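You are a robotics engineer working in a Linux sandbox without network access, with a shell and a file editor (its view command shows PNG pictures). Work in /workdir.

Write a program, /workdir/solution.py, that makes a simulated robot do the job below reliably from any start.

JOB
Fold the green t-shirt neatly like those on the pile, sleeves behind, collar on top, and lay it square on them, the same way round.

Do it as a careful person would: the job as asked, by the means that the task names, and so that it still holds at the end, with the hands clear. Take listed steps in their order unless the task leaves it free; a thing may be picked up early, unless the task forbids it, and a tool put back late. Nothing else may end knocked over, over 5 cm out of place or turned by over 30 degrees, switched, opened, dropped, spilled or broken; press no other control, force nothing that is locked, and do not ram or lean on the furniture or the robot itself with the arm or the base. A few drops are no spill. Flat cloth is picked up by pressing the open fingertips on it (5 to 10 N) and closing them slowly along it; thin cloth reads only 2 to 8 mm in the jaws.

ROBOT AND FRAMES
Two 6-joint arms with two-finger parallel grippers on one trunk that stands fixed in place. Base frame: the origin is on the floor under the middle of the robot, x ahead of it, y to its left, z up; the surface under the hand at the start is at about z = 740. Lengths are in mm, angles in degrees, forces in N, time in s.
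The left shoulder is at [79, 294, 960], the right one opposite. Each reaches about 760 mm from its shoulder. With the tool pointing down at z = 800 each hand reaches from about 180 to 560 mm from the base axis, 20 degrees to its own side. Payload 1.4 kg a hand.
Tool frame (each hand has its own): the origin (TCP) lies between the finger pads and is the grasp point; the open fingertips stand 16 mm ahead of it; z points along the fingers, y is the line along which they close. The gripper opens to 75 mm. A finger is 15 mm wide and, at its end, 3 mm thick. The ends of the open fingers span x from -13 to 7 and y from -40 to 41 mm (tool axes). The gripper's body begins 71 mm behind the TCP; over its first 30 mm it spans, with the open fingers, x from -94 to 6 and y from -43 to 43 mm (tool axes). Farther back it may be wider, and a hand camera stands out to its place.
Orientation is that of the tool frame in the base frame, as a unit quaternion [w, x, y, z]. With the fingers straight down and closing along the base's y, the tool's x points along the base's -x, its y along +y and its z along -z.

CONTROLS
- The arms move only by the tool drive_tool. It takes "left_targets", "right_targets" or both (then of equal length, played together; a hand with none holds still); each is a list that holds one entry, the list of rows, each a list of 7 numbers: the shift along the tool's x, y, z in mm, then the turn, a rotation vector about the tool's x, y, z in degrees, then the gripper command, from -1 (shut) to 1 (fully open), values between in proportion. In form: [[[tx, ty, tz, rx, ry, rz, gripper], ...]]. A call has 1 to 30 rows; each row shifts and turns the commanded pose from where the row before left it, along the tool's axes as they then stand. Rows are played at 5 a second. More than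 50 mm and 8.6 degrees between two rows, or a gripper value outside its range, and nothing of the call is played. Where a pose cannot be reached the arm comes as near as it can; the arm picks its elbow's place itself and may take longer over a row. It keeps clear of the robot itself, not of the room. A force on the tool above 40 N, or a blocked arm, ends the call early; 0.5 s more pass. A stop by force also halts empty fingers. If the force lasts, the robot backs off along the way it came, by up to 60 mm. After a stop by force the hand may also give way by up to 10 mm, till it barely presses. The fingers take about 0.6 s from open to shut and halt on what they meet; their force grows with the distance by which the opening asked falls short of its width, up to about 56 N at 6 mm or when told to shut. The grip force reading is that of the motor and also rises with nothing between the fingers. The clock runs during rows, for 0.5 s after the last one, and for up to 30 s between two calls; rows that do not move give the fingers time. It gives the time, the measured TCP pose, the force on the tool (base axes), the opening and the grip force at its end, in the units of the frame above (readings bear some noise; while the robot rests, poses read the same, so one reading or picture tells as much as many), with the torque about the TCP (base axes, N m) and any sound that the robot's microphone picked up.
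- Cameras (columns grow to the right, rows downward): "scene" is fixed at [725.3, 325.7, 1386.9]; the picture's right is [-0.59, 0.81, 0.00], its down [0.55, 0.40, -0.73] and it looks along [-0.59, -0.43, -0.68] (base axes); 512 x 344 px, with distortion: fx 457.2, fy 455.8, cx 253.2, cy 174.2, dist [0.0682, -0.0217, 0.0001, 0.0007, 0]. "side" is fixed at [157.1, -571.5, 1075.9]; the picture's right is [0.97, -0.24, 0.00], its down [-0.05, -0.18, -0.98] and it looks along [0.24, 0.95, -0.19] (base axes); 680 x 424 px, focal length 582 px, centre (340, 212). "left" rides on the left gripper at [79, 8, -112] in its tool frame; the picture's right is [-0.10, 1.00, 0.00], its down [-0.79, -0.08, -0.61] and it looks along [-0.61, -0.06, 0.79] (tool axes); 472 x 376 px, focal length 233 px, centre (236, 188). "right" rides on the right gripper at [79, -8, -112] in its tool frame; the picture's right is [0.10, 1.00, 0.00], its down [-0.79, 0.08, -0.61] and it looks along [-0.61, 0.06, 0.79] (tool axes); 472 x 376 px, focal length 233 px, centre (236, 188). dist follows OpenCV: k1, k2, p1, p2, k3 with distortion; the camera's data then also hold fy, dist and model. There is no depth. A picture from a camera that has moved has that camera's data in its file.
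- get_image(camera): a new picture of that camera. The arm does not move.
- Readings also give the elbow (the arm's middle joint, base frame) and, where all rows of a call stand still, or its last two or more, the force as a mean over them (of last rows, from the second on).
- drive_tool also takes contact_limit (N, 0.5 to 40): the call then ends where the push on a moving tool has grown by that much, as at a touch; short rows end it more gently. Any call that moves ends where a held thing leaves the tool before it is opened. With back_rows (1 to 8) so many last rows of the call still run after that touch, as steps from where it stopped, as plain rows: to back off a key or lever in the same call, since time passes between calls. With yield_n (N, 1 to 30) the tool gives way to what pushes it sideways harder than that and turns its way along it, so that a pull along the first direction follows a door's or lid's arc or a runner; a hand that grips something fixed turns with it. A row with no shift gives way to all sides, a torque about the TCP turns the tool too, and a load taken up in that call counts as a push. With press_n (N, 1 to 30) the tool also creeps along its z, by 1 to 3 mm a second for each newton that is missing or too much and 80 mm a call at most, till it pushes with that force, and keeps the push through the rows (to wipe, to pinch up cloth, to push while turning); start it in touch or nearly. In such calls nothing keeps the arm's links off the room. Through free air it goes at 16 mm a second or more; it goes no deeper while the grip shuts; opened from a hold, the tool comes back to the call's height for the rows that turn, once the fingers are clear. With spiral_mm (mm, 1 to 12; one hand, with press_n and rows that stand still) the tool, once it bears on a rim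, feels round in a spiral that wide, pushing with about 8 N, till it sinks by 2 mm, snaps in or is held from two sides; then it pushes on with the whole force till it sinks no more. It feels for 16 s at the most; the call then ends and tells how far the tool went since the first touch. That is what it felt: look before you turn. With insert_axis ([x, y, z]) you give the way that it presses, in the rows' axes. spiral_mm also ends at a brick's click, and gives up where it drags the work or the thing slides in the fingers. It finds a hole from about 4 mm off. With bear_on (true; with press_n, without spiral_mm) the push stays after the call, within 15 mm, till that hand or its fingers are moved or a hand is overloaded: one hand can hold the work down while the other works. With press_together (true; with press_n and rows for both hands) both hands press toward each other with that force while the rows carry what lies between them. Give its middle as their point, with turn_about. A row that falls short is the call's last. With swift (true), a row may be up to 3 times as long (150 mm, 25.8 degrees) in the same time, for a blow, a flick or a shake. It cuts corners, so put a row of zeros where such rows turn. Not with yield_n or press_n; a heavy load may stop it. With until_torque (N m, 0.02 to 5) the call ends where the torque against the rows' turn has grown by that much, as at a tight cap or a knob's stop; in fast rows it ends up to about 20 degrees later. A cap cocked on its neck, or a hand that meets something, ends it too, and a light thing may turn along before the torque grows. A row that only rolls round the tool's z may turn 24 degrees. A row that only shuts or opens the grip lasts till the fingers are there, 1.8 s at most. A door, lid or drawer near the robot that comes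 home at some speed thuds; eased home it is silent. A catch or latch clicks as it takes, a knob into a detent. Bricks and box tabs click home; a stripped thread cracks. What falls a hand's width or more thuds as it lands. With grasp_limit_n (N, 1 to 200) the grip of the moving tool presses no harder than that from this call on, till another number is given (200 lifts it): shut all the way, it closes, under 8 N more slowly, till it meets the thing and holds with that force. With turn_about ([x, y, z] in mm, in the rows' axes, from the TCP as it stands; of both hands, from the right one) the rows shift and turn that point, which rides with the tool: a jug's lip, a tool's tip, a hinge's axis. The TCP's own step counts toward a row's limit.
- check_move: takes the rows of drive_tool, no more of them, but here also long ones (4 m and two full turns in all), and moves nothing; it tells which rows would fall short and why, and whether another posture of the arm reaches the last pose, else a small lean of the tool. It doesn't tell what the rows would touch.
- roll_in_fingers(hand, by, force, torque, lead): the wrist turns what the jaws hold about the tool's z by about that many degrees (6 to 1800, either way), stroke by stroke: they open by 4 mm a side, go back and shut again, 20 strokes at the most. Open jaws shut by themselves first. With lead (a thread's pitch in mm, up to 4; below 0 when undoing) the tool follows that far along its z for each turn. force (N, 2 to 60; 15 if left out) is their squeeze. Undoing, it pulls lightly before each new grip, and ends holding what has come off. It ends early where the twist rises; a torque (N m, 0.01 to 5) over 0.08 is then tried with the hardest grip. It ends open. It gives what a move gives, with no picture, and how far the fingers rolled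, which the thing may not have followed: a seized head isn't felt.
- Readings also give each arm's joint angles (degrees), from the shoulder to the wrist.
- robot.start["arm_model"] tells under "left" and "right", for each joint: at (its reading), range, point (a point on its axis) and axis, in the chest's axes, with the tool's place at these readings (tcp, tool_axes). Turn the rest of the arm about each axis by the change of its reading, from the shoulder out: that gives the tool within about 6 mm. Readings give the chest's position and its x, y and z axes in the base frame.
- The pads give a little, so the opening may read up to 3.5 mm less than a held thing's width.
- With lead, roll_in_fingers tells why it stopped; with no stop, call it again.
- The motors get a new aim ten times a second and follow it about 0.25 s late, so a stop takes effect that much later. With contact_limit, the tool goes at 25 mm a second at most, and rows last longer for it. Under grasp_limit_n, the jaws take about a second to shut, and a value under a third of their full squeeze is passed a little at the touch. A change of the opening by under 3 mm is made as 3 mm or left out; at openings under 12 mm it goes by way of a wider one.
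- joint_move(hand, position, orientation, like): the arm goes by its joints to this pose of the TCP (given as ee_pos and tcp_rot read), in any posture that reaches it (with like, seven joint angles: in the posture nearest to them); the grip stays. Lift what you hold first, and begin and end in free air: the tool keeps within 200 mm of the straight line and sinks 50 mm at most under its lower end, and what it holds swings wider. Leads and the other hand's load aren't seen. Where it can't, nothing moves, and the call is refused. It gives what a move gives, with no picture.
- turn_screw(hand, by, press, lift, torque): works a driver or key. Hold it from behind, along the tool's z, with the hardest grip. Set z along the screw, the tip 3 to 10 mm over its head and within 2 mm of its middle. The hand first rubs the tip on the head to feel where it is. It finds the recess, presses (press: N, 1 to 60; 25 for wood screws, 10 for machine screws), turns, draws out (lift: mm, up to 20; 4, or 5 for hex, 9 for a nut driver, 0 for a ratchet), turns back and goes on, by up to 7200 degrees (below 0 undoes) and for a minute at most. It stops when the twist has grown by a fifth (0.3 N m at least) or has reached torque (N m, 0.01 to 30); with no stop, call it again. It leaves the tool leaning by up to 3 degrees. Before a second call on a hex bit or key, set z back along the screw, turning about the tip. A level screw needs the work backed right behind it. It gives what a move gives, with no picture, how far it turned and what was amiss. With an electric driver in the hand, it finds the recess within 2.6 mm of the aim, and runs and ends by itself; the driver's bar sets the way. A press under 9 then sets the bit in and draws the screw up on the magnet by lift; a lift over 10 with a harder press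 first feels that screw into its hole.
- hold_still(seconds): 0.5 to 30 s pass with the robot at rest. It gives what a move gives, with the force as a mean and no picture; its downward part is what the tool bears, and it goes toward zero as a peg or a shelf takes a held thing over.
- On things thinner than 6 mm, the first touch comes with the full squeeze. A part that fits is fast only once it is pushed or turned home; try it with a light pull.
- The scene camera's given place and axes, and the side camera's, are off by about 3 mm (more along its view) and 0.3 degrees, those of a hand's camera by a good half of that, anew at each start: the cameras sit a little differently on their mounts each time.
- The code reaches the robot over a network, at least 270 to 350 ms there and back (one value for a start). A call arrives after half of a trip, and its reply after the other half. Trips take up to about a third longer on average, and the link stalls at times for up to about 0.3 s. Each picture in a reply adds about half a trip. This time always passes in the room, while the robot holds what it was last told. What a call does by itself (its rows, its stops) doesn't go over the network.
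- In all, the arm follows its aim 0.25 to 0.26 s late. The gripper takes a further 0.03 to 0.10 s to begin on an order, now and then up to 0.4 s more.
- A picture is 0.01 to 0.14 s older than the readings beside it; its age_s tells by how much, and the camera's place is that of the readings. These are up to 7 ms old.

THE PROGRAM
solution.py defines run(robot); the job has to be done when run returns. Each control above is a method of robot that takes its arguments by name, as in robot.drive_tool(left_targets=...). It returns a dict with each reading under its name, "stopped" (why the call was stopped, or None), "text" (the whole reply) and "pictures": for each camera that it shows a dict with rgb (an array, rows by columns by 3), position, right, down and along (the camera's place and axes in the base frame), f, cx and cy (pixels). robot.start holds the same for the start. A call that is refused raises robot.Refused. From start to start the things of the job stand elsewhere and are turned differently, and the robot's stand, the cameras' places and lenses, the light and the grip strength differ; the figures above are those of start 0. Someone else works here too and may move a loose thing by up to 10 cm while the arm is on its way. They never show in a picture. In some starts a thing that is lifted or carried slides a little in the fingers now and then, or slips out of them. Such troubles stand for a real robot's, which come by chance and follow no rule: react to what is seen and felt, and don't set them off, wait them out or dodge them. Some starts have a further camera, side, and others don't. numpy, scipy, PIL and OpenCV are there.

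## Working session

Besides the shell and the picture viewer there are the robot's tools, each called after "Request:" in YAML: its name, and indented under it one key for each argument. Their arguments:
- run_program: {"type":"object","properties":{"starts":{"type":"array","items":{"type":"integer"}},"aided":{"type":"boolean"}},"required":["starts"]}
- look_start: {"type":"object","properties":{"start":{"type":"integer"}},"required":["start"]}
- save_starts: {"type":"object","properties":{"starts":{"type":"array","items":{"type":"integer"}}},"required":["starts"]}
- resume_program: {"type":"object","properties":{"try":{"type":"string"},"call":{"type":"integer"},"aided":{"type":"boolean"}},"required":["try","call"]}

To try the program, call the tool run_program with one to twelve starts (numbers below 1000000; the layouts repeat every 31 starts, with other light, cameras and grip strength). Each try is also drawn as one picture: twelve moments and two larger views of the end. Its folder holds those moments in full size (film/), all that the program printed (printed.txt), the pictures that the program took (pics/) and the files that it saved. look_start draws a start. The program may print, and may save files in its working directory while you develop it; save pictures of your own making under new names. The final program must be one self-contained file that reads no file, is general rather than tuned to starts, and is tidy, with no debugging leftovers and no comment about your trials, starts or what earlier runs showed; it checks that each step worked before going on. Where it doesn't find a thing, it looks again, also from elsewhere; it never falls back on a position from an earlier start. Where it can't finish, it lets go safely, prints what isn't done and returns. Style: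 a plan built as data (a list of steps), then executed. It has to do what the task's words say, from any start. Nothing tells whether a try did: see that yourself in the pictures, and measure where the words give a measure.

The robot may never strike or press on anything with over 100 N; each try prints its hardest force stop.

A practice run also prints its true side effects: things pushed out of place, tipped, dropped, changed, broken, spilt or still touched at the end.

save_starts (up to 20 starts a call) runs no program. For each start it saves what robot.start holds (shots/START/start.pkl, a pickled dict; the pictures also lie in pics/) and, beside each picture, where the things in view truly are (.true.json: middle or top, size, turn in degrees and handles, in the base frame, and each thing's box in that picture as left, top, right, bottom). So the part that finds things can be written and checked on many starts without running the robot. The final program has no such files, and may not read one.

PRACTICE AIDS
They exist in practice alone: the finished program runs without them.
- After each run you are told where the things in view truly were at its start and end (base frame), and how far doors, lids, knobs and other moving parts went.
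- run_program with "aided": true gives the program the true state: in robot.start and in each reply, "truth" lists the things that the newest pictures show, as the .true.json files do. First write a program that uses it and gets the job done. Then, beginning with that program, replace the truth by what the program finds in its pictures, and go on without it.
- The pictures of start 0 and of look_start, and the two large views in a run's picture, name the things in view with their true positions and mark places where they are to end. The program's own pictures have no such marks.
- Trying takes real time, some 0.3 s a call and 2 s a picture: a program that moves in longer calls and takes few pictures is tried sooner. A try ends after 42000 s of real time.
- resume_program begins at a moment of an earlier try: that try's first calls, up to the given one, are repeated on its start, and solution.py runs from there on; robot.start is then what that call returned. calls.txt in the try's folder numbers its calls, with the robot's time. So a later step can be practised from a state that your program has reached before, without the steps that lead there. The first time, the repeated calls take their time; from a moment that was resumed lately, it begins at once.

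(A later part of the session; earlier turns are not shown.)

```bash
cd /workdir && cat src/i_plan.py src/f_hands.py
```

```text
# ---------------------------------------------------------------- the plan

# Each step: what it is for, how it is done, and how it is checked.
PLAN = [
    ("calibrate arms and cameras on the table's edges", Job.calibrate, Job.see_shirt),
    ("make room beside the heap", Job.make_room, None),
    ("bring the heap within reach", Job.draw_heap_near, None),
    ("spread the shirt out", Job.spread, Job.see_body),
    ("pull it straight", Job.straighten, Job.see_body),
    ("fold the hem behind", Job.fold_across, Job.see_half),
    ("bring the pile within reach", Job.fetch_pile, None),
    ("fold the sides and sleeves behind, onto the pile", Job.fold_sides, None),
    ("smooth it", Job.smooth, Job.see_stack),
]
# These are done even when the plan breaks off.
CLOSING = [
    ("put the pile back in its place", Job.return_pile, Job.see_home),
    ("take the hands away", Job.let_go, None),
]


def attempt(job, action):
    """Runs an action; if it asks for a new look, it gets one from more places, twice at most."""
    for retry in range(3):
        try:
            return action(job)
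        except Again:
            if retry == 2:
                raise
            job.let_go()
            job.views, job.thorough = None, True


def execute(job, steps):
    """Returns True if every step was done and passed its check."""
    for k, (purpose, *actions) in enumerate(steps):
        try:
            for action in filter(None, actions):
                job.thorough = False
                attempt(job, action)
        except (Trouble, job.hands.robot.Refused) as trouble:
            print("Not done: %s (%s)." % ("; ".join(step[0] for step in steps[k:]), trouble))
            job.let_go()
            job.views = None
            return False
    return True


def run(robot):
    job = Job(robot)
    if execute(job, PLAN) & execute(job, CLOSING):
        print("The shirt is folded and lies on the pile.")


# ---------------------------------------------------------------- handling cloth

PARKED = [-25, 5, 75, 84, 90, 60]
FULL_REACH = 668.           # from a shoulder, for a hand that may lean as it likes
NEAREST_X = 240.            # a hand keeps this far ahead of the trunk
HELD_GAP = 1.2              # the jaws read more than this on cloth
FINGERTIPS = np.array([(x, y, 0.) for x in (-13, 7) for y in (-30, 30)])


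def tips_at(xy, z, R, grip=None):
    """The waypoint that puts the fingertips at a place."""
    return np.array([*xy, z]) - TIP * R[:, 2], R, grip


def pinch_axes(hand, xy, yaw, period=180., other=None):
    """Axes that close along the table, as near to yaw and as upright as reach and the other arm allow."""
    out = heading(xy - shoulder(hand)[:2])
    first = out - 110 + (yaw - out + 110) % 5
    y, lean = (a.ravel() for a in np.meshgrid(first + np.arange(0, 220, 5.), np.arange(-30, 51, 5.)))
    R = np.array([tool(*c) for c in zip(y, lean)])
    ease = np.min([slack(hand, np.array([*xy, TABLE_Z + dz]) - TIP * R[:, :, 2], R) for dz in (-3, 45)], 0)
    cost = np.abs(wrap(y - yaw, period)) + .7 * np.abs(lean) + .15 * np.abs(y - out) + 8 * np.clip(4 - ease, 0, None)
    if other is not None:
        cost += crowding(clearance(hand, np.array([*xy, TABLE_Z]) - TIP * R[:, :, 2], R, other))
    if ease.max() < 0:
        raise Trouble("the cloth is out of the %s hand's reach" % hand)
    return R[np.where(ease < 0, np.inf, cost).argmin()]


def touching(R):
    """The height of the fingertips as they meet cloth on the table."""
    return TABLE_Z + 3 - min(FINGERTIPS @ R[2])


def pressing(hand, xy):
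    """How much deeper a hand aims to press on it; the farther an arm is stretched, the softer it is."""
    return np.clip((reach(hand, xy) / 100) ** 2, 8, 15)


def room_for(hand, xy, R):
    """The space that an arm takes as it comes down on a place and presses on it."""
    back = unit(shoulder(hand)[:2] - xy) - compass(yaw_of(R))
    return np.vstack([skeleton(hand, *tips_at(xy + short * back, TABLE_Z + dz, R)[:2])
                      for short, dz in ((10, -20), (0, 55), (0, 110))])


class Hands(Arms):
    """Pinching, carrying and laying down."""

    def holds(self, hand):
        return self.grip[hand] < -.9 and HELD_GAP < self.gap(hand) < 20

    def tips(self, hand):
        p, R = self.at(hand)
        return p + TIP * R[:, 2]

    def must(self, done):
        if not done and self.reply["stopped"]:
            raise Trouble("a move was stopped: %s" % self.reply["stopped"])
        if not done and self.short > 60:
            raise Trouble("an arm fell short of its goal")

    def park(self, *hands):
        self.must(self.posture({h: PARKED for h in hands}))

    def hover(self, grasps, opening, z=TABLE_Z + 105):
        """grasps: for each hand the place and the axes that it is to come down with."""
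        goals = {}
        for h, (xy, R) in grasps.items():
            p, out = tips_at(xy, z, R)[0], heading(xy - shoulder(h)[:2])
            if slack(h, p, R) < 3:
                R = steer(h, R, [np.r_[xy, z]], [out + wrap(yaw_of(R) - out)])[0]
            goals[h] = ik(h, *self.command(h, *tips_at(xy, z, R)[:2]))[0]
        self.must(self.posture(goals, opening))

    def pinch(self, grasps, least=HELD_GAP, onward=(0., 0.)):
        """Presses the open fingertips on the cloth and closes them along it.
        If the jaws then read less than least, they try again, a step onward."""
        opening = {h: self.grip[h] for h in grasps}
        touch = {h: touching(R) for h, (_, R) in grasps.items()}
        self.slant.update({h: -np.degrees(np.arcsin(R[2, 0])) for h, (_, R) in grasps.items()})
        self.must(self.move({h: [tips_at(xy, touch[h] + dz, R) for dz in (40, 9)] for h, (xy, R) in grasps.items()}))
        grasps = {h: (xy + .8 * np.clip(xy - self.tips(h)[:2], -10, 10), R) for h, (xy, R) in grasps.items()}
        for attempt in range(3):
            ways = {}
            for h, (xy, R) in grasps.items():
                z = touch[h] - pressing(h, xy) * (1 + attempt / 4)
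                ways[h] = [tips_at(xy, step, R) for step in np.linspace(touch[h] + 9, z, 4)[1:]]
                for k, share in enumerate(np.minimum(np.arange(1, 9) / 7, 1)):
                    grip = opening[h] - share * (1 + opening[h])
                    ways[h].append(tips_at(xy, z, R @ turn(UP, .25 * (-1) ** k), grip))
            self.move(ways)
            enough = least if attempt < 2 else HELD_GAP
            grasps = {h: g for h, g in grasps.items() if not (self.holds(h) and self.gap(h) > enough)}
            if not grasps:
                return
            self.must(self.move({h: [tips_at(xy, touch[h] + dz, R, opening[h]) for dz in (-3, 0, 3, 9)]
                                 for h, (xy, R) in grasps.items()}))
            grasps = {h: (xy + onward, R) for h, (xy, R) in grasps.items()}
        raise Again("the fingers did not get hold of the cloth")

    def wipe(self, grasps, goals):
        """Presses the open fingertips on the cloth and slides it along the table."""
        down, along, up = {}, {}, {}
        for h, (xy, R) in grasps.items():
            last = pinch_axes(h, np.array(goals[h]), yaw_of(R), 360)
            down[h] = [tips_at(xy, touching(R) + dz, R) for dz in (40, 9, 3, -3, -pressing(h, xy))]
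            along[h] = [tips_at(goals[h], touching(last) - pressing(h, goals[h]), last)]
            up[h] = [tips_at(goals[h], touching(last) + dz, last) for dz in (10, 70)]
        self.must(self.move(down) and self.move(along, 22.) and self.move(up))

    def stroke(self, hand, start, end, z, R):
        """Draws the open fingertips along a level line, so high that they touch only what stands up."""
        self.hover({hand: (start, R)}, 1., z + 75)
        self.must(self.move({hand: [tips_at(start, z + dz, R) for dz in (22, 2)]}, 25.))
        self.must(self.move({hand: [tips_at(end, z + dz, R) for dz in (0, 65)]}, 20.))

    def push(self, hand, opening, way, clear_z):
        """Sets the fingers down beside the pile's left edge and pushes it along a way, just clear of the table."""
        def beside(k, out, up):
            spot, tips, R = way[k]
            return tips_at(tips[:2] + out * compass(spot.heading + 90), tips[2] + up, R, opening)

        self.park(OTHER[hand])
        self.hover({hand: (way[0][1][:2] + 55 * compass(way[0][0].heading + 90), way[0][2])}, opening, clear_z)
        lift = 3.
        self.must(self.move({hand: [beside(0, 55, up) for up in (50, 22, 10, lift)]}))
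        for k, out in [(0, 26), (0, 0), *((k, 0) for k in range(2, len(way) - 1, 2)), (-1, 0)]:
            if not self.move({hand: [beside(k, out, lift)]}, 15.):
                break
            lift = max(lift + np.clip(way[k][1][2] - self.tips(hand)[2], -5, 8), -12)
        away = self.tips(hand) + np.r_[40 * compass(way[-1][0].heading + 90), 10]
        self.must(self.move({hand: [tips_at(away[:2], away[2], self.aim(hand)[1])]}))
        self.must(self.carry({hand: [(*away[:2], clear_z)]}))

    def haul(self, tracks, avoid=None, step=45.):
        """Carries cloth along the tracks and checks that it is still held."""
        done = self.carry(tracks, step, avoid=avoid)
        if not all(self.holds(h) for h in tracks):
            raise Again("the cloth slipped out of the fingers")
        self.must(done)

    def join(self, hand, grasp, opening, **options):
        """The other hand holds the cloth already; it leans out of the way, and this one pinches too."""
        held = OTHER[hand]
        self.haul({held: [(*self.tips(held)[:2], TABLE_Z + dz, yaw_of(self.aim(held)[1])) for dz in (10, 13, 16)]},
                  room_for(hand, *grasp))
        self.hover({hand: grasp}, opening)
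        self.pinch({hand: grasp}, **options)

    def haul_pair(self, way, span, twist, step=45.):
        """way: for the middle between the hands x, y, z and, unless zero, the heading;
        twist: each hand's yaw against the heading."""
        way = [(*w, 0)[:4] for w in way]
        self.haul({h: [(*Frame((x, y), deg).at(0, SIGN[h] * span / 2), z, deg + twist[h]) for x, y, z, deg in way]
                   for h in HANDS}, step=step)

    def span(self):
        return float(np.linalg.norm(self.tips("left") - self.tips("right")))

    def stretch(self, middle, span, longest, twist):
        """Draws the hands apart until the cloth between them is taut; returns its length."""
        for span in np.arange(span, longest, 22.):
            if span - self.span() < 0:
                continue
            self.haul_pair([middle], span, twist)
            if span - self.span() > 24:
                return self.span()
        raise Trouble("the hands do not hold the two ends of one edge")

    def release(self, *hands, opening=-.2):
        self.must(self.move({h: [(self.aim(h)[0] + UP * dz, self.aim(h)[1], opening) for dz in (1.5, 3, 6, 70)]
                             for h in hands}))
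```

```bash
cd /workdir && cat src/e_cloth.py src/g_routes.py
```

```text
# ---------------------------------------------------------------- finding the shirts

# A flat t-shirt, from the middle of its lettering: to the side seams, the hem and the collar's peaks.
SEAM, HEM, PEAK = 240., 412., 266.


class Frame:
    """A place and a heading on the table; its own coordinates run ahead and to the left."""

    def __init__(self, origin, deg):
        self.origin, self.heading = np.array(origin, float), float(deg)

    def at(self, ahead, left=0.):
        return self.origin + spin(self.heading) @ [ahead, left]

    def local(self, points):
        return (points - self.origin) @ spin(self.heading)

    def box(self, length, width):
        return np.array([self.at(a * length / 2, b * width / 2) for a, b in ((1, 1), (1, -1), (-1, -1), (-1, 1))])


def outside_box(points, frame, length, width):
    """How far points lie outside an oblong; below zero they lie within it."""
    over = np.abs(frame.local(points)) - [length / 2, width / 2]
    return np.linalg.norm(excess(over), axis=-1) + np.minimum(over.max(-1), 0)


class Blob:
    """A patch of cloth in a top view."""

    def __init__(self, mask):
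        self.mask = mask
        self.points = TopView.place(np.argwhere(mask)[:, ::-1])
        self.area = len(self.points) * TopView.CELL ** 2
        self.middle = self.points.mean(0)
        rim = max(cv2.findContours(np.uint8(mask), cv2.RETR_EXTERNAL, cv2.CHAIN_APPROX_NONE)[0], key=len)
        self.rim = TopView.place(rim[:, 0])
        self.field = (ndi.distance_transform_edt(~mask) - ndi.distance_transform_edt(mask) + mask - .5) * TopView.CELL

    def outside(self, points):
        """How far points lie outside the cloth; below zero they lie on it."""
        cells = TopView.cell(points)
        return ndi.map_coordinates(self.field, [cells[..., 1], cells[..., 0]], order=1, mode="nearest")

    def extreme(self, deg, near=None, within=1e9):
        """The rim's farthest point toward a heading, if asked only among those near a place."""
        rim = self.rim if near is None else self.rim[np.linalg.norm(self.rim - near, axis=1) < within]
        if len(rim) == 0:
            raise Again("the cloth is not where it was expected")
        far = rim @ compass(deg)
        return rim[far > far.max() - 1.5].mean(0)

    def long_axis(self):
        return heading(np.linalg.eigh(np.cov(self.points.T))[1][:, 1])


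def patches(mask):
    """The patches of a mask that are large enough to be a shirt, the largest first."""
    label, count = ndi.label(mask)
    sizes = np.bincount(label.ravel(), minlength=count + 1)[1:] * TopView.CELL ** 2
    return [Blob(label == i + 1) for i in np.argsort(-sizes) if sizes[i] > 15000]


def footprint(corners):
    return cv2.fillPoly(np.zeros(TopView.SHAPE, np.uint8), [np.int32(np.round(TopView.cell(corners)))], 1) > 0


class Heap:
    """A dropped shirt: it tapers to a tip, and at its broad end a shoulder and a corner of the hem show."""

    def __init__(self, blob):
        def breadth(deg):
            ahead = blob.points @ compass(deg)
            return np.sum(ahead > ahead.max() - 110)

        pointed = min((blob.long_axis(), blob.long_axis() + 180), key=breadth)
        self.rim, self.tip = blob.rim, blob.extreme(pointed)
        self.axis = heading(blob.middle - self.tip)
        self.shoulder_out, self.hem_out = self.axis - 52, self.axis + 70
        self.shoulder = blob.extreme(self.shoulder_out, blob.middle + 190 * compass(self.axis - 25), 110)
        self.hem = blob.extreme(self.hem_out, blob.middle + 145 * compass(self.axis + 58), 45)


def read_lettering(view, sign, z):
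    """The line of white letters under the yellow sign on a shirt's chest, as a frame that heads for the collar;
    None if the picture does not show all of it."""
    near = sign + np.stack(np.mgrid[-140:140, -140:140], -1)
    uv = view.project(np.float32(np.dstack([near, np.full(near.shape[:2], z)])))
    seen = cv2.remap(np.uint8(view.unblocked()), uv, None, cv2.INTER_NEAREST) > 0
    blue = cv2.remap(np.float32(view.rgb[..., 2]), uv, None, cv2.INTER_LINEAR, borderMode=cv2.BORDER_REPLICATE) + 4
    ink = near[seen & (blue > 1.45 * cv2.morphologyEx(blue, cv2.MORPH_OPEN, disc(15)))]
    if len(ink) < 600:
        return None
    line = max((Frame(sign - below * compass(deg), deg) for deg in range(0, 360, 6) for below in (44, 54, 64)),
               key=lambda frame: np.sum(outside_box(ink[::5], frame, 24, 190) < 0))
    for _ in range(3):
        letters = ink[outside_box(ink, line, 36, 210) < 0]
        if len(letters) < 600:
            return None
        upward = heading(np.linalg.eigh(np.cov(letters.T))[1][:, 0])
        ends = np.percentile(line.local(letters), [1, 99], axis=0)
        line = Frame(line.at(*ends.mean(0)), line.heading + wrap(upward - line.heading, 180))
    whole = seen[outside_box(near, line, 30, 190) < 0].all() and 140 < np.ptp(ends[:, 1]) < 195
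    return line if whole else None


class Shirt(Frame):
    """A shirt that lies face up, whole or folded, measured from the middle of its lettering."""

    def __init__(self, blob, readings):
        upward = np.median([compass(line.heading) for line in readings], axis=0)
        super().__init__(np.median([line.origin for line in readings], axis=0), heading(upward))
        self.blob = blob

    def room(self, ahead, left, deg):
        """How far the cloth goes on from a point of the shirt, toward a heading against the collar's."""
        steps = np.arange(600.)
        beyond = self.blob.outside(self.at(ahead, left) + steps[:, None] * compass(self.heading + deg)) > 0
        return float(steps[beyond.argmax()])


class Oblong(Frame):
    """A folded shirt, or a pile of them: its middle, the heading of its collar, and its measures."""

    def __init__(self, blob, collar):
        super().__init__(blob.middle, collar)
        for band in (30, 10, 5):
            rim = self.local(blob.rim)
            back, front = rim[:, 0].min(), rim[:, 0].max()
            flank = rim[(rim[:, 0] > back + 45) & (rim[:, 0] < front - 65)]
            self.sides = [self.line(flank[flank[:, 1] * sign > 0], band) for sign in (1, -1)]
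            slope, offset = np.mean(self.sides, axis=0)
            rear = rim[(np.abs(rim[:, 1] - offset) < 90) & (rim[:, 0] < 0)]
            back = np.median(rear[:, 0]) if len(rear) else back
            self.origin, self.heading = self.at((back + front) / 2, offset), self.heading + np.degrees(np.arctan(slope))
        self.rim = rim = self.local(blob.rim)
        self.peaks = np.array([self.foremost(*sorted((30 * sign, 120 * sign))) for sign in (1, -1)])
        self.length = float(self.peaks[:, 0].mean() + (front - back) / 2)
        self.back, self.width = float(back - front) / 2, float(self.sides[0][1] - self.sides[1][1])
        self.neck = float(self.peaks[:, 1].mean())
        self.dip = float(self.peaks[:, 0].mean() - self.foremost(self.neck - 12, self.neck + 12)[0])
        self.fill = blob.area / (self.length * self.width)

    @staticmethod
    def line(points, band):
        if len(points) < 20:
            raise Again("the folded shirt has no straight sides")
        fit = np.polyfit(*points.T, 1)
        for _ in range(4):
            fit = np.polyfit(*points.T, 1, w=1 / np.hypot(1, (np.polyval(fit, points[:, 0]) - points[:, 1]) / band))
        return fit

    def foremost(self, right, left):
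        rim = self.rim[(self.rim[:, 1] > right) & (self.rim[:, 1] < left)]
        if len(rim) == 0:
            raise Again("the folded shirt shows no collar")
        return rim[rim[:, 0] > rim[:, 0].max() - 1.5].mean(0)

    def placed(self, spot):
        """The same thing, expected at another spot."""
        other = copy.copy(self)
        other.origin, other.heading = spot.origin, spot.heading
        return other

    def outline(self, margin=0.):
        return self.box(self.length + 2 * margin, self.width + 2 * margin)

    def still_in(self, cloth):
        """Whether it lies where it lay, though other cloth may now touch it."""
        around = footprint(self.outline(30)) & ~footprint(self.outline(10))
        return cloth[footprint(self.outline(-10))].mean() > .96 and cloth[around].mean() < .3


def find_pile(cloth, last=None):
    """The neatest oblong in a mask, or the one nearest to where it last was; cloth that touches it is cut away."""
    found = []
    for core in patches(cv2.morphologyEx(np.uint8(cloth), cv2.MORPH_OPEN, disc(35)) > 0):
        (col, row), (a, b), deg = cv2.minAreaRect(np.float32(TopView.cell(core.rim)))
        if abs(wrap(deg + 90 + last.heading, 180)) > 45 if last else b > a:
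            a, b, deg = b, a, deg - 90
        frame = Frame(TopView.place((col, row)), -90 - deg)
        if core.area > .85 * a * b * TopView.CELL ** 2:
            blob = patches(cloth & footprint(frame.box(a * TopView.CELL + 50, b * TopView.CELL + 14)))[0]
            found.append(max((Oblong(blob, wrap(frame.heading + flip)) for flip in (0, 180)),
                             key=lambda o: -abs(wrap(o.heading - last.heading)) if last else o.dip - abs(o.heading) / 9))
    found = [o for o in found if not last or np.linalg.norm(o.origin - last.origin) < 220]
    if not found:
        raise Again("the pile is not in sight")
    return max(found, key=lambda o: -np.linalg.norm(o.origin - last.origin) if last else o.fill)


# ---------------------------------------------------------------- planning where things go

PINCH_REACH = 635.          # as far from its shoulder as a hand pinches well
CREASE = -89.               # the cross fold runs this far from the lettering
SIDE = 148.                 # the side folds run this far from the shirt's middle
SHOULDER = 188.             # there, this far above the lettering, the hem lies under the shoulder
TRAIL = 350.                # a dragged heap swings round a point this far behind the fingers
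GYRATION = 135.             # the radius at which a sliding pile bears on the table
PUSH_Z = TABLE_Z + 8        # this low, the fingertips push the pile's lowest shirt
# Ways to set the fingers against the pile's left edge, clear of the shirt on top: the hand; its yaw, lean and
# the lean's direction against the pile's heading; its opening. Shut fingers may lean sideways and so reach farther.
PUSHERS = [("right", 90, 22, -90, 1.), ("left", -90, 46, -90, 1.), ("right", 90, 27, -56, -.8), ("right", 90, 35, -40, -.8),
           ("left", -66, 47, -68, -.8)]


def plan_drag(heap, pile, near_edge):
    """By what to drag the heap's tip so that its shoulder comes within the right hand's reach, and where that ends."""
    points = np.vstack([heap.tip, heap.shoulder, heap.hem, heap.rim[::12]]) - heap.tip

    def dragged(shift):
        axis = heap.axis
        for _ in range(8):
            axis -= np.degrees(compass(axis + 90) @ shift / 8 / TRAIL)
        return heap.tip + shift + points @ spin(axis - heap.axis).T

    def cost(shift):
        tip, shoulder_at, hem, *rim = dragged(shift)
        return (np.linalg.norm(shift) / 8 + excess(reach("right", shoulder_at) - PINCH_REACH + 35)
                + 2 * excess(max(NEAREST_X + 5, near_edge + 15) - hem[0])
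                + 3 * excess(max(NEAREST_X + 15, near_edge + 30) - tip[0])
                + 5 * excess(25 - outside_box(np.array(rim), pile, pile.length, pile.width).min()))

    best = min((far * compass(heap.axis + off) for far in range(0, 281, 10) for off in range(130, 196, 5)), key=cost)
    return best, dragged(best)[1]


def plan_aside(held, heap, grasp):
    """Where the right hand takes the heap's shoulder, so that the left hand has room for its grasp."""
    def room(place):
        R = steer("right", held[1], [place], [yaw_of(held[1])])[0]
        return min(clearance("right", place - TIP * R[:, 2], R, skeleton("left", *tips_at(grasp[0], TABLE_Z + dz, grasp[1])[:2]))
                   for dz in (0, 105, 160))

    places = [np.r_[held[0][:2] + far * compass(heap.axis - 160), 935] for far in range(95, 350, 25)]
    return next((place for place in places if room(place) > ARMS_APART + 15), places[-1])


def pushed(pose, ahead, length):
    """Where a pile (x, y, heading) gets to if it is pushed square to its left edge, so far ahead of its middle."""
    bend = -np.degrees(ahead * length / GYRATION ** 2)
    way = length * np.sinc(bend / 360) * compass(pose[2] + bend / 2 - 90)
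    return pose[0] + way[0], pose[1] + way[1], pose[2] + bend


def astray(pose, home):
    return np.hypot(np.hypot(pose[0] - home.origin[0], pose[1] - home.origin[1]), 1.2 * (pose[2] - home.heading))


def rate_pushes(pile, home):
    """For each place on the pile's left edge: what is left to wish for after a push there and, if need be, a second one
    elsewhere; the place; and the first push's length. The best come first."""
    first, second, length = np.meshgrid(*2 * [np.arange(-120, 121, 10.)], np.arange(4, 250, 4.), indexing="ij")
    cost = astray(pushed(pushed((*pile.origin, pile.heading), first, length), second, length), home)
    cost += 5 * (first != second) + (first ** 2 + second ** 2) * length / 3e5
    best = [(i, *np.unravel_index(c.argmin(), c.shape)) for i, c in enumerate(cost)]
    return sorted((cost[k], first[k], length[k] * (1 + (first[k] == second[k]))) for k in best)


def way_of_push(pile, width, ahead, length):
    """The hand that gets farthest with a push, its opening, and along the way the pile's poses
    with the place and axes of the fingertips; None if no hand gets far enough."""
    options = []
    for hand, yaw, lean, toward, opening in PUSHERS:
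        way = []
        for x, y, deg in (pushed((*pile.origin, pile.heading), ahead, far) for far in np.linspace(0, length, 9)):
            spot, R = Frame((x, y), deg), tool(deg + yaw, lean, deg + toward)
            ease = min(slack(hand, *tips_at(spot.at(ahead, width / 2 + out), TABLE_Z + up, R)[:2])
                       for out, up in ((0, 8), (55, 8), (55, 58))[:1 if way else 3])
            if ease < 2:
                break
            way.append((spot, np.r_[spot.at(ahead, width / 2), PUSH_Z - min(FINGERTIPS * [1, opening > 0, 0] @ R[2])], R))
        options.append((max(len(way) - 1, 0) * (1 if opening > 0 else .55), hand, opening, way))
    _, hand, opening, way = max(options, key=lambda option: option[0])
    if way and np.linalg.norm(way[-1][0].origin - pile.origin) > min(35, .8 * length):
        return hand, opening, way
    return None


def plan_push(pile, home):
    """The next push that brings the pile nearer home, if there is one."""
    off = astray((*pile.origin, pile.heading), home)
    pushes = (way_of_push(pile, home.width, ahead, min(length, 150, max(70, .6 * off)))
              for cost, ahead, length in rate_pushes(pile, home) if cost < off - 8)
    return next(filter(None, pushes), None)


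def halved_at(spot, near_edge):
    """Where the middle of the cross fold is to lie, beside a pile at this spot."""
    sleeve = Frame(spot.at(0, 195), min(spot.heading - 6, -21))
    x = max(near_edge + 35, NEAREST_X + 10)
    return Frame(sleeve.at((x - sleeve.at(0, SEAM - SIDE)[0]) / compass(sleeve.heading)[0], SEAM), sleeve.heading)


def awkwardness(spot, pile, near_edge):
    """How badly a spot suits the pile: both hands have to reach over it, and over the shirt beside it."""
    corner = spot.at(-165, -120)
    return (2 * excess(reach("left", corner) - PINCH_REACH) + 3 * excess(NEAREST_X + 15 - corner[0])
            + 2 * excess(reach("right", halved_at(spot, near_edge).at(SHOULDER - CREASE, -SIDE)) - PINCH_REACH + 15)
            + abs(spot.heading + 10) + excess(near_edge - 10 - spot.box(pile.length, pile.width)[:, 0].min()))


def plan_staging(home, near_edge):
    """A spot that suits the pile, from which it can be pushed back home."""
    spots = [Frame((x, y), deg) for x in range(400, 521, 10) for y in range(-250, -99, 10) for deg in range(-18, 0, 4)]
    costs = np.array([awkwardness(spot, home, near_edge) for spot in spots])
    best = min(np.argsort(costs)[:200], key=lambda k: costs[k] + rate_pushes(spots[k], home)[0][0])
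    return spots[best]
```

```bash
cd /workdir && cat src/a_kin.py src/d_arms.py
```

```text
import copy

import cv2
import numpy as np
from scipy import ndimage as ndi
from scipy.spatial import cKDTree
from scipy.spatial.transform import Rotation as Rot

# ---------------------------------------------------------------- the robot's geometry

HANDS = ("left", "right")
SIGN = {"left": 1.0, "right": -1.0}
OTHER = {"left": "right", "right": "left"}
LOW = np.array([-148., -88., 2., -88., 2., -118.])
HIGH = np.array([173., 118., 175., 88., 178., 118.])
WRIST_TO_TCP = np.array([44., 0., 166.3])
TIP = 16.                        # the fingertips stand this far ahead of the TCP
TABLE_Z = 740.
STAND = (170., 800., 430.)       # the robot's own stand: front, underside, half width
UP = np.array([0., 0., 1.])


class Trouble(Exception):
    """A step has gone wrong; the text says how."""


class Again(Trouble):
    """Nothing is spoilt, but the step has to start over from a new look."""


def unit(v):
    v = np.asarray(v, float)
    return v / max(np.linalg.norm(v), 1e-9)


def excess(value):
    return np.clip(value, 0, None)


def heading(v):
    return float(np.degrees(np.arctan2(v[1], v[0])))


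def compass(deg):
    return np.array([np.cos(np.radians(deg)), np.sin(np.radians(deg))])


def spin(deg):
    c, s = compass(deg)
    return np.array([[c, -s], [s, c]])


def wrap(deg, period=360.):
    return (deg + period / 2) % period - period / 2


def quat(q):
    return Rot.from_quat([q[1], q[2], q[3], q[0]]).as_matrix()


def turn(axis, deg):
    x, y, z = unit(axis)
    K = np.array([[0, -z, y], [z, 0, -x], [-y, x, 0]])
    a = np.radians(deg)
    return np.eye(3) + np.sin(a) * K + (1 - np.cos(a)) * K @ K


def rotvec(R):
    return Rot.from_matrix(R).as_rotvec(degrees=True)


def tool(yaw=0., lean=0., toward=None):
    """Fingers down, turned by yaw about the vertical, then with the tips leant toward a heading."""
    c, s = compass(yaw if toward is None else toward)
    return turn([s, -c, 0], lean) @ turn(UP, yaw) @ np.diag([-1., 1., -1.])


def shoulder(hand):
    return np.array([60., 300. * SIGN[hand], 960.])


def fk(hand, q):
    s = SIGN[hand]
    a2, a3, a4 = np.radians(np.cumsum(q[1:4]))
    r = 20 + 264 * np.sin(a2) + 245 * np.sin(a3) - 60 * np.cos(a3) + 74 * np.sin(a4)
    h = 264 * np.cos(a2) + 245 * np.cos(a3) + 60 * np.sin(a3) + 74 * np.cos(a4)
    Z = turn(UP, -s * q[0])
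    R = Z @ turn([0, 1, 0], np.degrees(a4)) @ turn([1, 0, 0], -s * (q[4] - 90)) @ turn(UP, -s * q[5])
    return shoulder(hand) + Z @ [r, 0, h] + R @ WRIST_TO_TCP, R


def ik(hand, p, R):
    """The joint angles for a TCP pose (or many sets of axes), and the mm of stretch that the arm has to spare."""
    s = SIGN[hand]
    w = np.asarray(p, float) - R @ WRIST_TO_TCP - shoulder(hand)
    az = np.arctan2(w[..., 1], w[..., 0])
    c, n = np.cos(az)[..., None], np.sin(az)[..., None]
    rad, lat, up = c * R[..., 0, :] + n * R[..., 1, :], c * R[..., 1, :] - n * R[..., 0, :], R[..., 2, :]
    a4 = (np.arctan2(rad[..., 2], up[..., 2]) + np.pi / 2) % (2 * np.pi) - np.pi / 2
    x0 = np.cos(a4)[..., None] * rad - np.sin(a4)[..., None] * up
    q5 = np.pi / 2 + s * np.arcsin(np.clip(lat[..., 2], -1, 1))
    q6 = -s * np.arctan2(-x0[..., 1], x0[..., 0])
    r, h = np.hypot(w[..., 0], w[..., 1]) - 20 - 74 * np.sin(a4), w[..., 2] - 74 * np.cos(a4)
    d, l1, l2 = np.hypot(r, h), 264., np.hypot(245., 60.)
    e = np.arccos(np.clip((d * d - l1 * l1 - l2 * l2) / (2 * l1 * l2), -1, 1))
    q2 = np.arctan2(r, h) - np.arctan2(l2 * np.sin(e), l1 + l2 * np.cos(e))
    q3 = e + np.arctan2(60., 245.)
    return np.degrees(np.stack([-s * az, q2, q3, a4 - q2 - q3, q5, q6], -1)), l1 + l2 - d


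def sag(hand, q):
    """What gravity adds to the joint readings: the shoulder gives, and the wrist's play is taken up."""
    a2, a3, a4 = np.radians(np.cumsum(q[1:4]))
    out = (264 * np.sin(a2) * 2.7 + (245 * np.sin(a3) - 60 * np.cos(a3)) * 2.1) / 1000
    side = -np.sin(np.radians(q[4] - 90)) * np.cos(a4)
    return np.array([0, .42 * out, 0, .25 * np.tanh(6 * np.sin(a4)), -.33 * np.tanh(5 * side), 0])


def skeleton(hand, p, R):
    """Points along the arm, from the shoulder to the TCP, for a pose or for many sets of axes."""
    q = ik(hand, p, R)[0]
    a2, a3, a4 = np.moveaxis(np.radians(np.cumsum(q[..., 1:4], -1)), -1, 0)
    out = 20 + np.cumsum([0 * a2, 264 * np.sin(a2), -60 * np.cos(a3), 245 * np.sin(a3), 74 * np.sin(a4)], 0)
    up = np.cumsum([0 * a2, 264 * np.cos(a2), 60 * np.sin(a3), 245 * np.cos(a3), 74 * np.cos(a4)], 0)
    c, s = compass(-SIGN[hand] * q[..., 0])
    joints = np.array([*shoulder(hand) + np.stack([c * out, s * out, up], -1), p + R @ [-44, 0, -80], p + 0 * R[..., 0]])
    return np.moveaxis(np.concatenate(np.linspace(joints[:-1], joints[1:], 6)), 0, -2)


def clearance(hand, p, R, other):
    """How near the arm comes to the other arm's skeleton."""
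    return cKDTree(other).query(skeleton(hand, p, R))[0].min(-1)


def reach(hand, xy):
    return float(np.linalg.norm(np.asarray(xy, float)[:2] - shoulder(hand)[:2]))


# ---------------------------------------------------------------- moving

# Outer points of the gripper's body and camera (tool axes), and the leans that a carrying hand may take.
BODY = np.array([(100, 0, -112), (85, 0, -90), (-94, 50, -71), (-94, -50, -71), (6, 50, -71), (6, -50, -71),
                 (-44, 70, -110), (-44, -70, -110), (-90, 0, -200), (0, 0, -240)], float)
LEANS = np.array([(a, b, 0) for a in np.arange(-96, 97, 8.) for b in np.arange(-96, 97, 8.) if np.hypot(a, b) < 97])
LEANING = Rot.from_rotvec(LEANS, degrees=True).as_matrix()
GIVES = np.array([0, 12, -12, 25, -25, 45, -45, 80, -80])       # by which its yaw may give way
ARMS_APART = 156.           # the least distance between the two arms' middle lines


def slack(hand, p, R):
    """How comfortably the arm takes this pose, clear of table and stand; below zero it cannot."""
    q, spare = ik(hand, p, R)
    wrist = np.asarray(p, float) - R @ WRIST_TO_TCP - shoulder(hand)
    body = np.asarray(p, float)[..., None, :] + BODY @ np.swapaxes(R, -1, -2)
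    over_stand = np.maximum(body[..., 0] - STAND[0], body[..., 2] - STAND[1] - 55)
    room = np.minimum(body[..., 2] - TABLE_Z, over_stand).min(-1) - 10
    return np.min([spare / 2, (q - LOW).min(-1), (HIGH - q).min(-1), 110 - np.abs(q[..., 0]), room / 2,
                   np.hypot(wrist[..., 0], wrist[..., 1]) / 4 - 20], axis=0)


def crowding(distance):
    """The cost of the arms coming this near to each other."""
    return 2 * excess(ARMS_APART + 6 - distance) + .8 * excess(ARMS_APART + 26 - distance)


def steer(hand, R, points, yaws, others=None, slant=0., arms=None):
    """Tool axes along a path of the fingertips, as upright and as steady as reach allows. Where the other hand carries too,
    the cloth's line between them keeps the direction in the fingers that it had when pinched at this slant.
    arms: the other arm's skeleton at each point, to keep clear of."""
    last, cost, trail = R[None], np.zeros(1), []
    for k, (p, yaw) in enumerate(zip(points, yaws)):
        tools = np.concatenate([LEANING @ tool(yaw + give) for give in GIVES])
        own = (np.add.outer(.8 * np.abs(GIVES), np.linalg.norm(LEANS, axis=1) / 3).ravel()
               + 4 * excess(6 - slack(hand, p - TIP * tools[..., 2], tools)) ** 2)
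        if others is not None:
            line, span = unit(others[k] - p), np.linalg.norm(others[k] - p)
            askew = np.degrees(np.arccos(np.clip(tools @ (line @ tool(yaw, slant)) @ line, -1, 1)))
            own += askew * 150 / span + 3 * excess(tools @ [-44, 0, -80 - TIP] @ line - (span - ARMS_APART) / 2)
        best = np.argsort(own)[:700]
        tools, own = tools[best], own[best]
        if arms is not None:
            own = own + crowding(clearance(hand, p - TIP * tools[..., 2], tools, arms[k]))
        swing = np.degrees(np.arccos(np.clip((tools.reshape(-1, 9) @ last.reshape(-1, 9).T - 1) / 2, -1, 1)))
        total = cost + swing ** 2 / 8
        trail.append((tools, total.argmin(1)))
        last, cost = tools, total.min(1) + own
    k, axes = int(cost.argmin()), []
    for tools, before in trail[::-1]:
        axes.append(tools[k])
        k = before[k]
    return axes[::-1]


def yaw_of(R):
    """The tool's turn about the vertical, its lean taken out."""
    upright = turn(np.cross(R[:, 2], -UP), np.degrees(np.arccos(np.clip(-R[2, 2], -1, 1)))) @ R
    return heading(-upright[:, 0])


def blend(a, b, share):
    """The pose part of the way from a to b."""
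    r = rotvec(a[1].T @ b[1])
    return a[0] + share * (b[0] - a[0]), a[1] @ turn(r, share * np.linalg.norm(r))


class Arms:
    """Drives both arms in true base coordinates, through the rig's calibration."""

    def __init__(self, robot, rig):
        self.robot, self.rig, self.reply = robot, rig, robot.start
        self.sent = {h: self.read(h) for h in HANDS}
        self.grip = {h: 1. for h in HANDS}
        self.slant = {h: 0. for h in HANDS}
        self.short = 0.

    def read(self, hand):
        return np.array(self.reply[hand + "_ee_pos"], float), quat(self.reply[hand + "_tcp_rot"])

    def true(self, hand, pose):
        return fk(hand, self.rig.true_joints(hand, ik(hand, *pose)[0]))

    def at(self, hand):
        return self.true(hand, self.read(hand))

    def aim(self, hand):
        return self.true(hand, self.sent[hand])

    def gap(self, hand):
        return float(self.reply[hand + "_finger_gap"])

    def force(self, hand):
        return np.array(self.reply[hand + "_ft_force"], float)

    def command(self, hand, p, R):
        q = self.rig.read_joints(hand, ik(hand, p, R)[0])
        return fk(hand, np.clip(q, LOW + [1, 1, 16, 1, 1, 1], HIGH - 1))

    def play(self, paths, **options):
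        """paths: for each hand a list of (commanded place, axes, grip), one a row. False if it ended early."""
        count = max(len(path) for path in paths.values())
        for first in range(0, count, 30):
            rows = {}
            for h, path in paths.items():
                rows[h + "_targets"] = [[]]
                for p, R, g in (path + [path[-1]] * (count - len(path)))[first:first + 30]:
                    p0, R0 = self.sent[h]
                    rows[h + "_targets"][0].append([float(v) for v in (*R0.T @ (p - p0), *rotvec(R0.T @ R), g)])
                    self.sent[h], self.grip[h] = (p, R), g
            self.reply = self.robot.drive_tool(**rows, **options)
            if self.reply["stopped"] or "out of reach" in self.reply["text"]:
                self.sent.update({h: self.read(h) for h in paths})
                self.short = max(np.linalg.norm(self.sent[h][0] - path[-1][0]) for h, path in paths.items())
                return False
        return True

    @staticmethod
    def cut(starts, between, step, angle):
        """Cuts a move into as few rows as keep every hand within a row's limits."""
        def size(a, b):
            return max(max(np.linalg.norm(b[h][0] - a[h][0]) / step,
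                           np.linalg.norm(rotvec(a[h][1].T @ b[h][1])) / angle) for h in starts)

        shares = np.linspace(0, 1, 9)
        fine = [starts] + [{h: between(h, t) for h in starts} for t in shares[1:]]
        length = np.cumsum([0] + [size(a, b) + 1e-6 for a, b in zip(fine, fine[1:])])
        rows, last = [], starts
        for t in np.interp(np.linspace(0, length[-1], int(1.02 * length[-1]) + 2)[1:], length, shares):
            row = {h: between(h, t) for h in starts}
            parts = int(size(last, row) / 1.03) + 1
            rows += [{h: (*blend(last[h], row[h], (i + 1) / parts), row[h][2]) for h in starts} for i in range(parts)]
            last = row
        return {h: [row[h] for row in rows] for h in starts}

    def route(self, ways, step):
        """ways: for each hand equally many waypoints (true place, axes, grip or None)."""
        paths = {h: [] for h in ways}
        last = {h: (*self.aim(h), self.grip[h]) for h in ways}
        for k in range(len(next(iter(ways.values())))):
            goal = {h: (np.asarray(w[k][0], float), w[k][1], last[h][2] if w[k][2] is None else w[k][2])
                    for h, w in ways.items()}

            def between(h, t):
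                return (*self.command(h, *blend(last[h], goal[h], t)), goal[h][2])

            starts = {h: paths[h][-1] if paths[h] else self.sent[h] for h in ways}
            for h, rows in self.cut(starts, between, step, 8.2).items():
                paths[h] += rows
            last = goal
        return paths

    def move(self, ways, step=45.):
        return self.play(self.route(ways, step))

    def carry(self, tracks, step=45., grip=None, avoid=None):
        """tracks: for each hand equally many places (x, y, z) of the fingertips, each with a new yaw as a fourth
        number if it turns. A hand that goes alone keeps clear of the other arm, as it stands or as given."""
        marks = {}
        for h, track in tracks.items():
            p, R = self.aim(h)
            out = heading(p - shoulder(h))
            marks[h] = [np.r_[p + TIP * R[:, 2], out + wrap(yaw_of(R) - out)]]
            for w in track:
                marks[h].append(np.r_[w, marks[h][-1][3]][:4])
        legs = np.max([np.linalg.norm(np.diff(m, axis=0) * [1, 1, 1, step / 8], axis=1) for m in marks.values()], 0)
        counts = np.ceil(legs / (2 * step) + 1e-6).astype(int)
        fine = {h: np.vstack([np.linspace(a, b, n + 1)[1:] for a, b, n in zip(m, m[1:], counts)])
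                for h, m in marks.items()}
        ways = {}
        for h in list(fine) if len(fine) == 1 else ["left", "right", "left"]:
            f, o = fine[h], OTHER[h]
            if o in fine:
                others, arms = fine[o][:, :3], [skeleton(o, p, R) for p, R, _ in ways[o]] if o in ways else None
            else:
                others, arms = None, [skeleton(o, *self.aim(o)) if avoid is None else avoid] * len(f)
            axes = steer(h, self.aim(h)[1], f[:, :3], f[:, 3], others, self.slant[h], arms)
            ways[h] = [(w[:3] - TIP * R[:, 2], R, grip) for w, R in zip(f, axes)]
        return self.move(ways, step * 1.05)

    def posture(self, goals, grip=1.):
        """Goes by the joints to the given readings."""
        now = {h: ik(h, *self.sent[h])[0] for h in goals}
        rows = self.cut({h: self.sent[h] for h in goals},
                        lambda h, t: (*fk(h, now[h] + t * (np.array(goals[h]) - now[h])), grip), 80., 18.)
        return self.play(rows, swift=True)

    def look(self, camera):
        return self.rig.view(camera, self.robot.get_image(camera=camera)["pictures"][camera])
```

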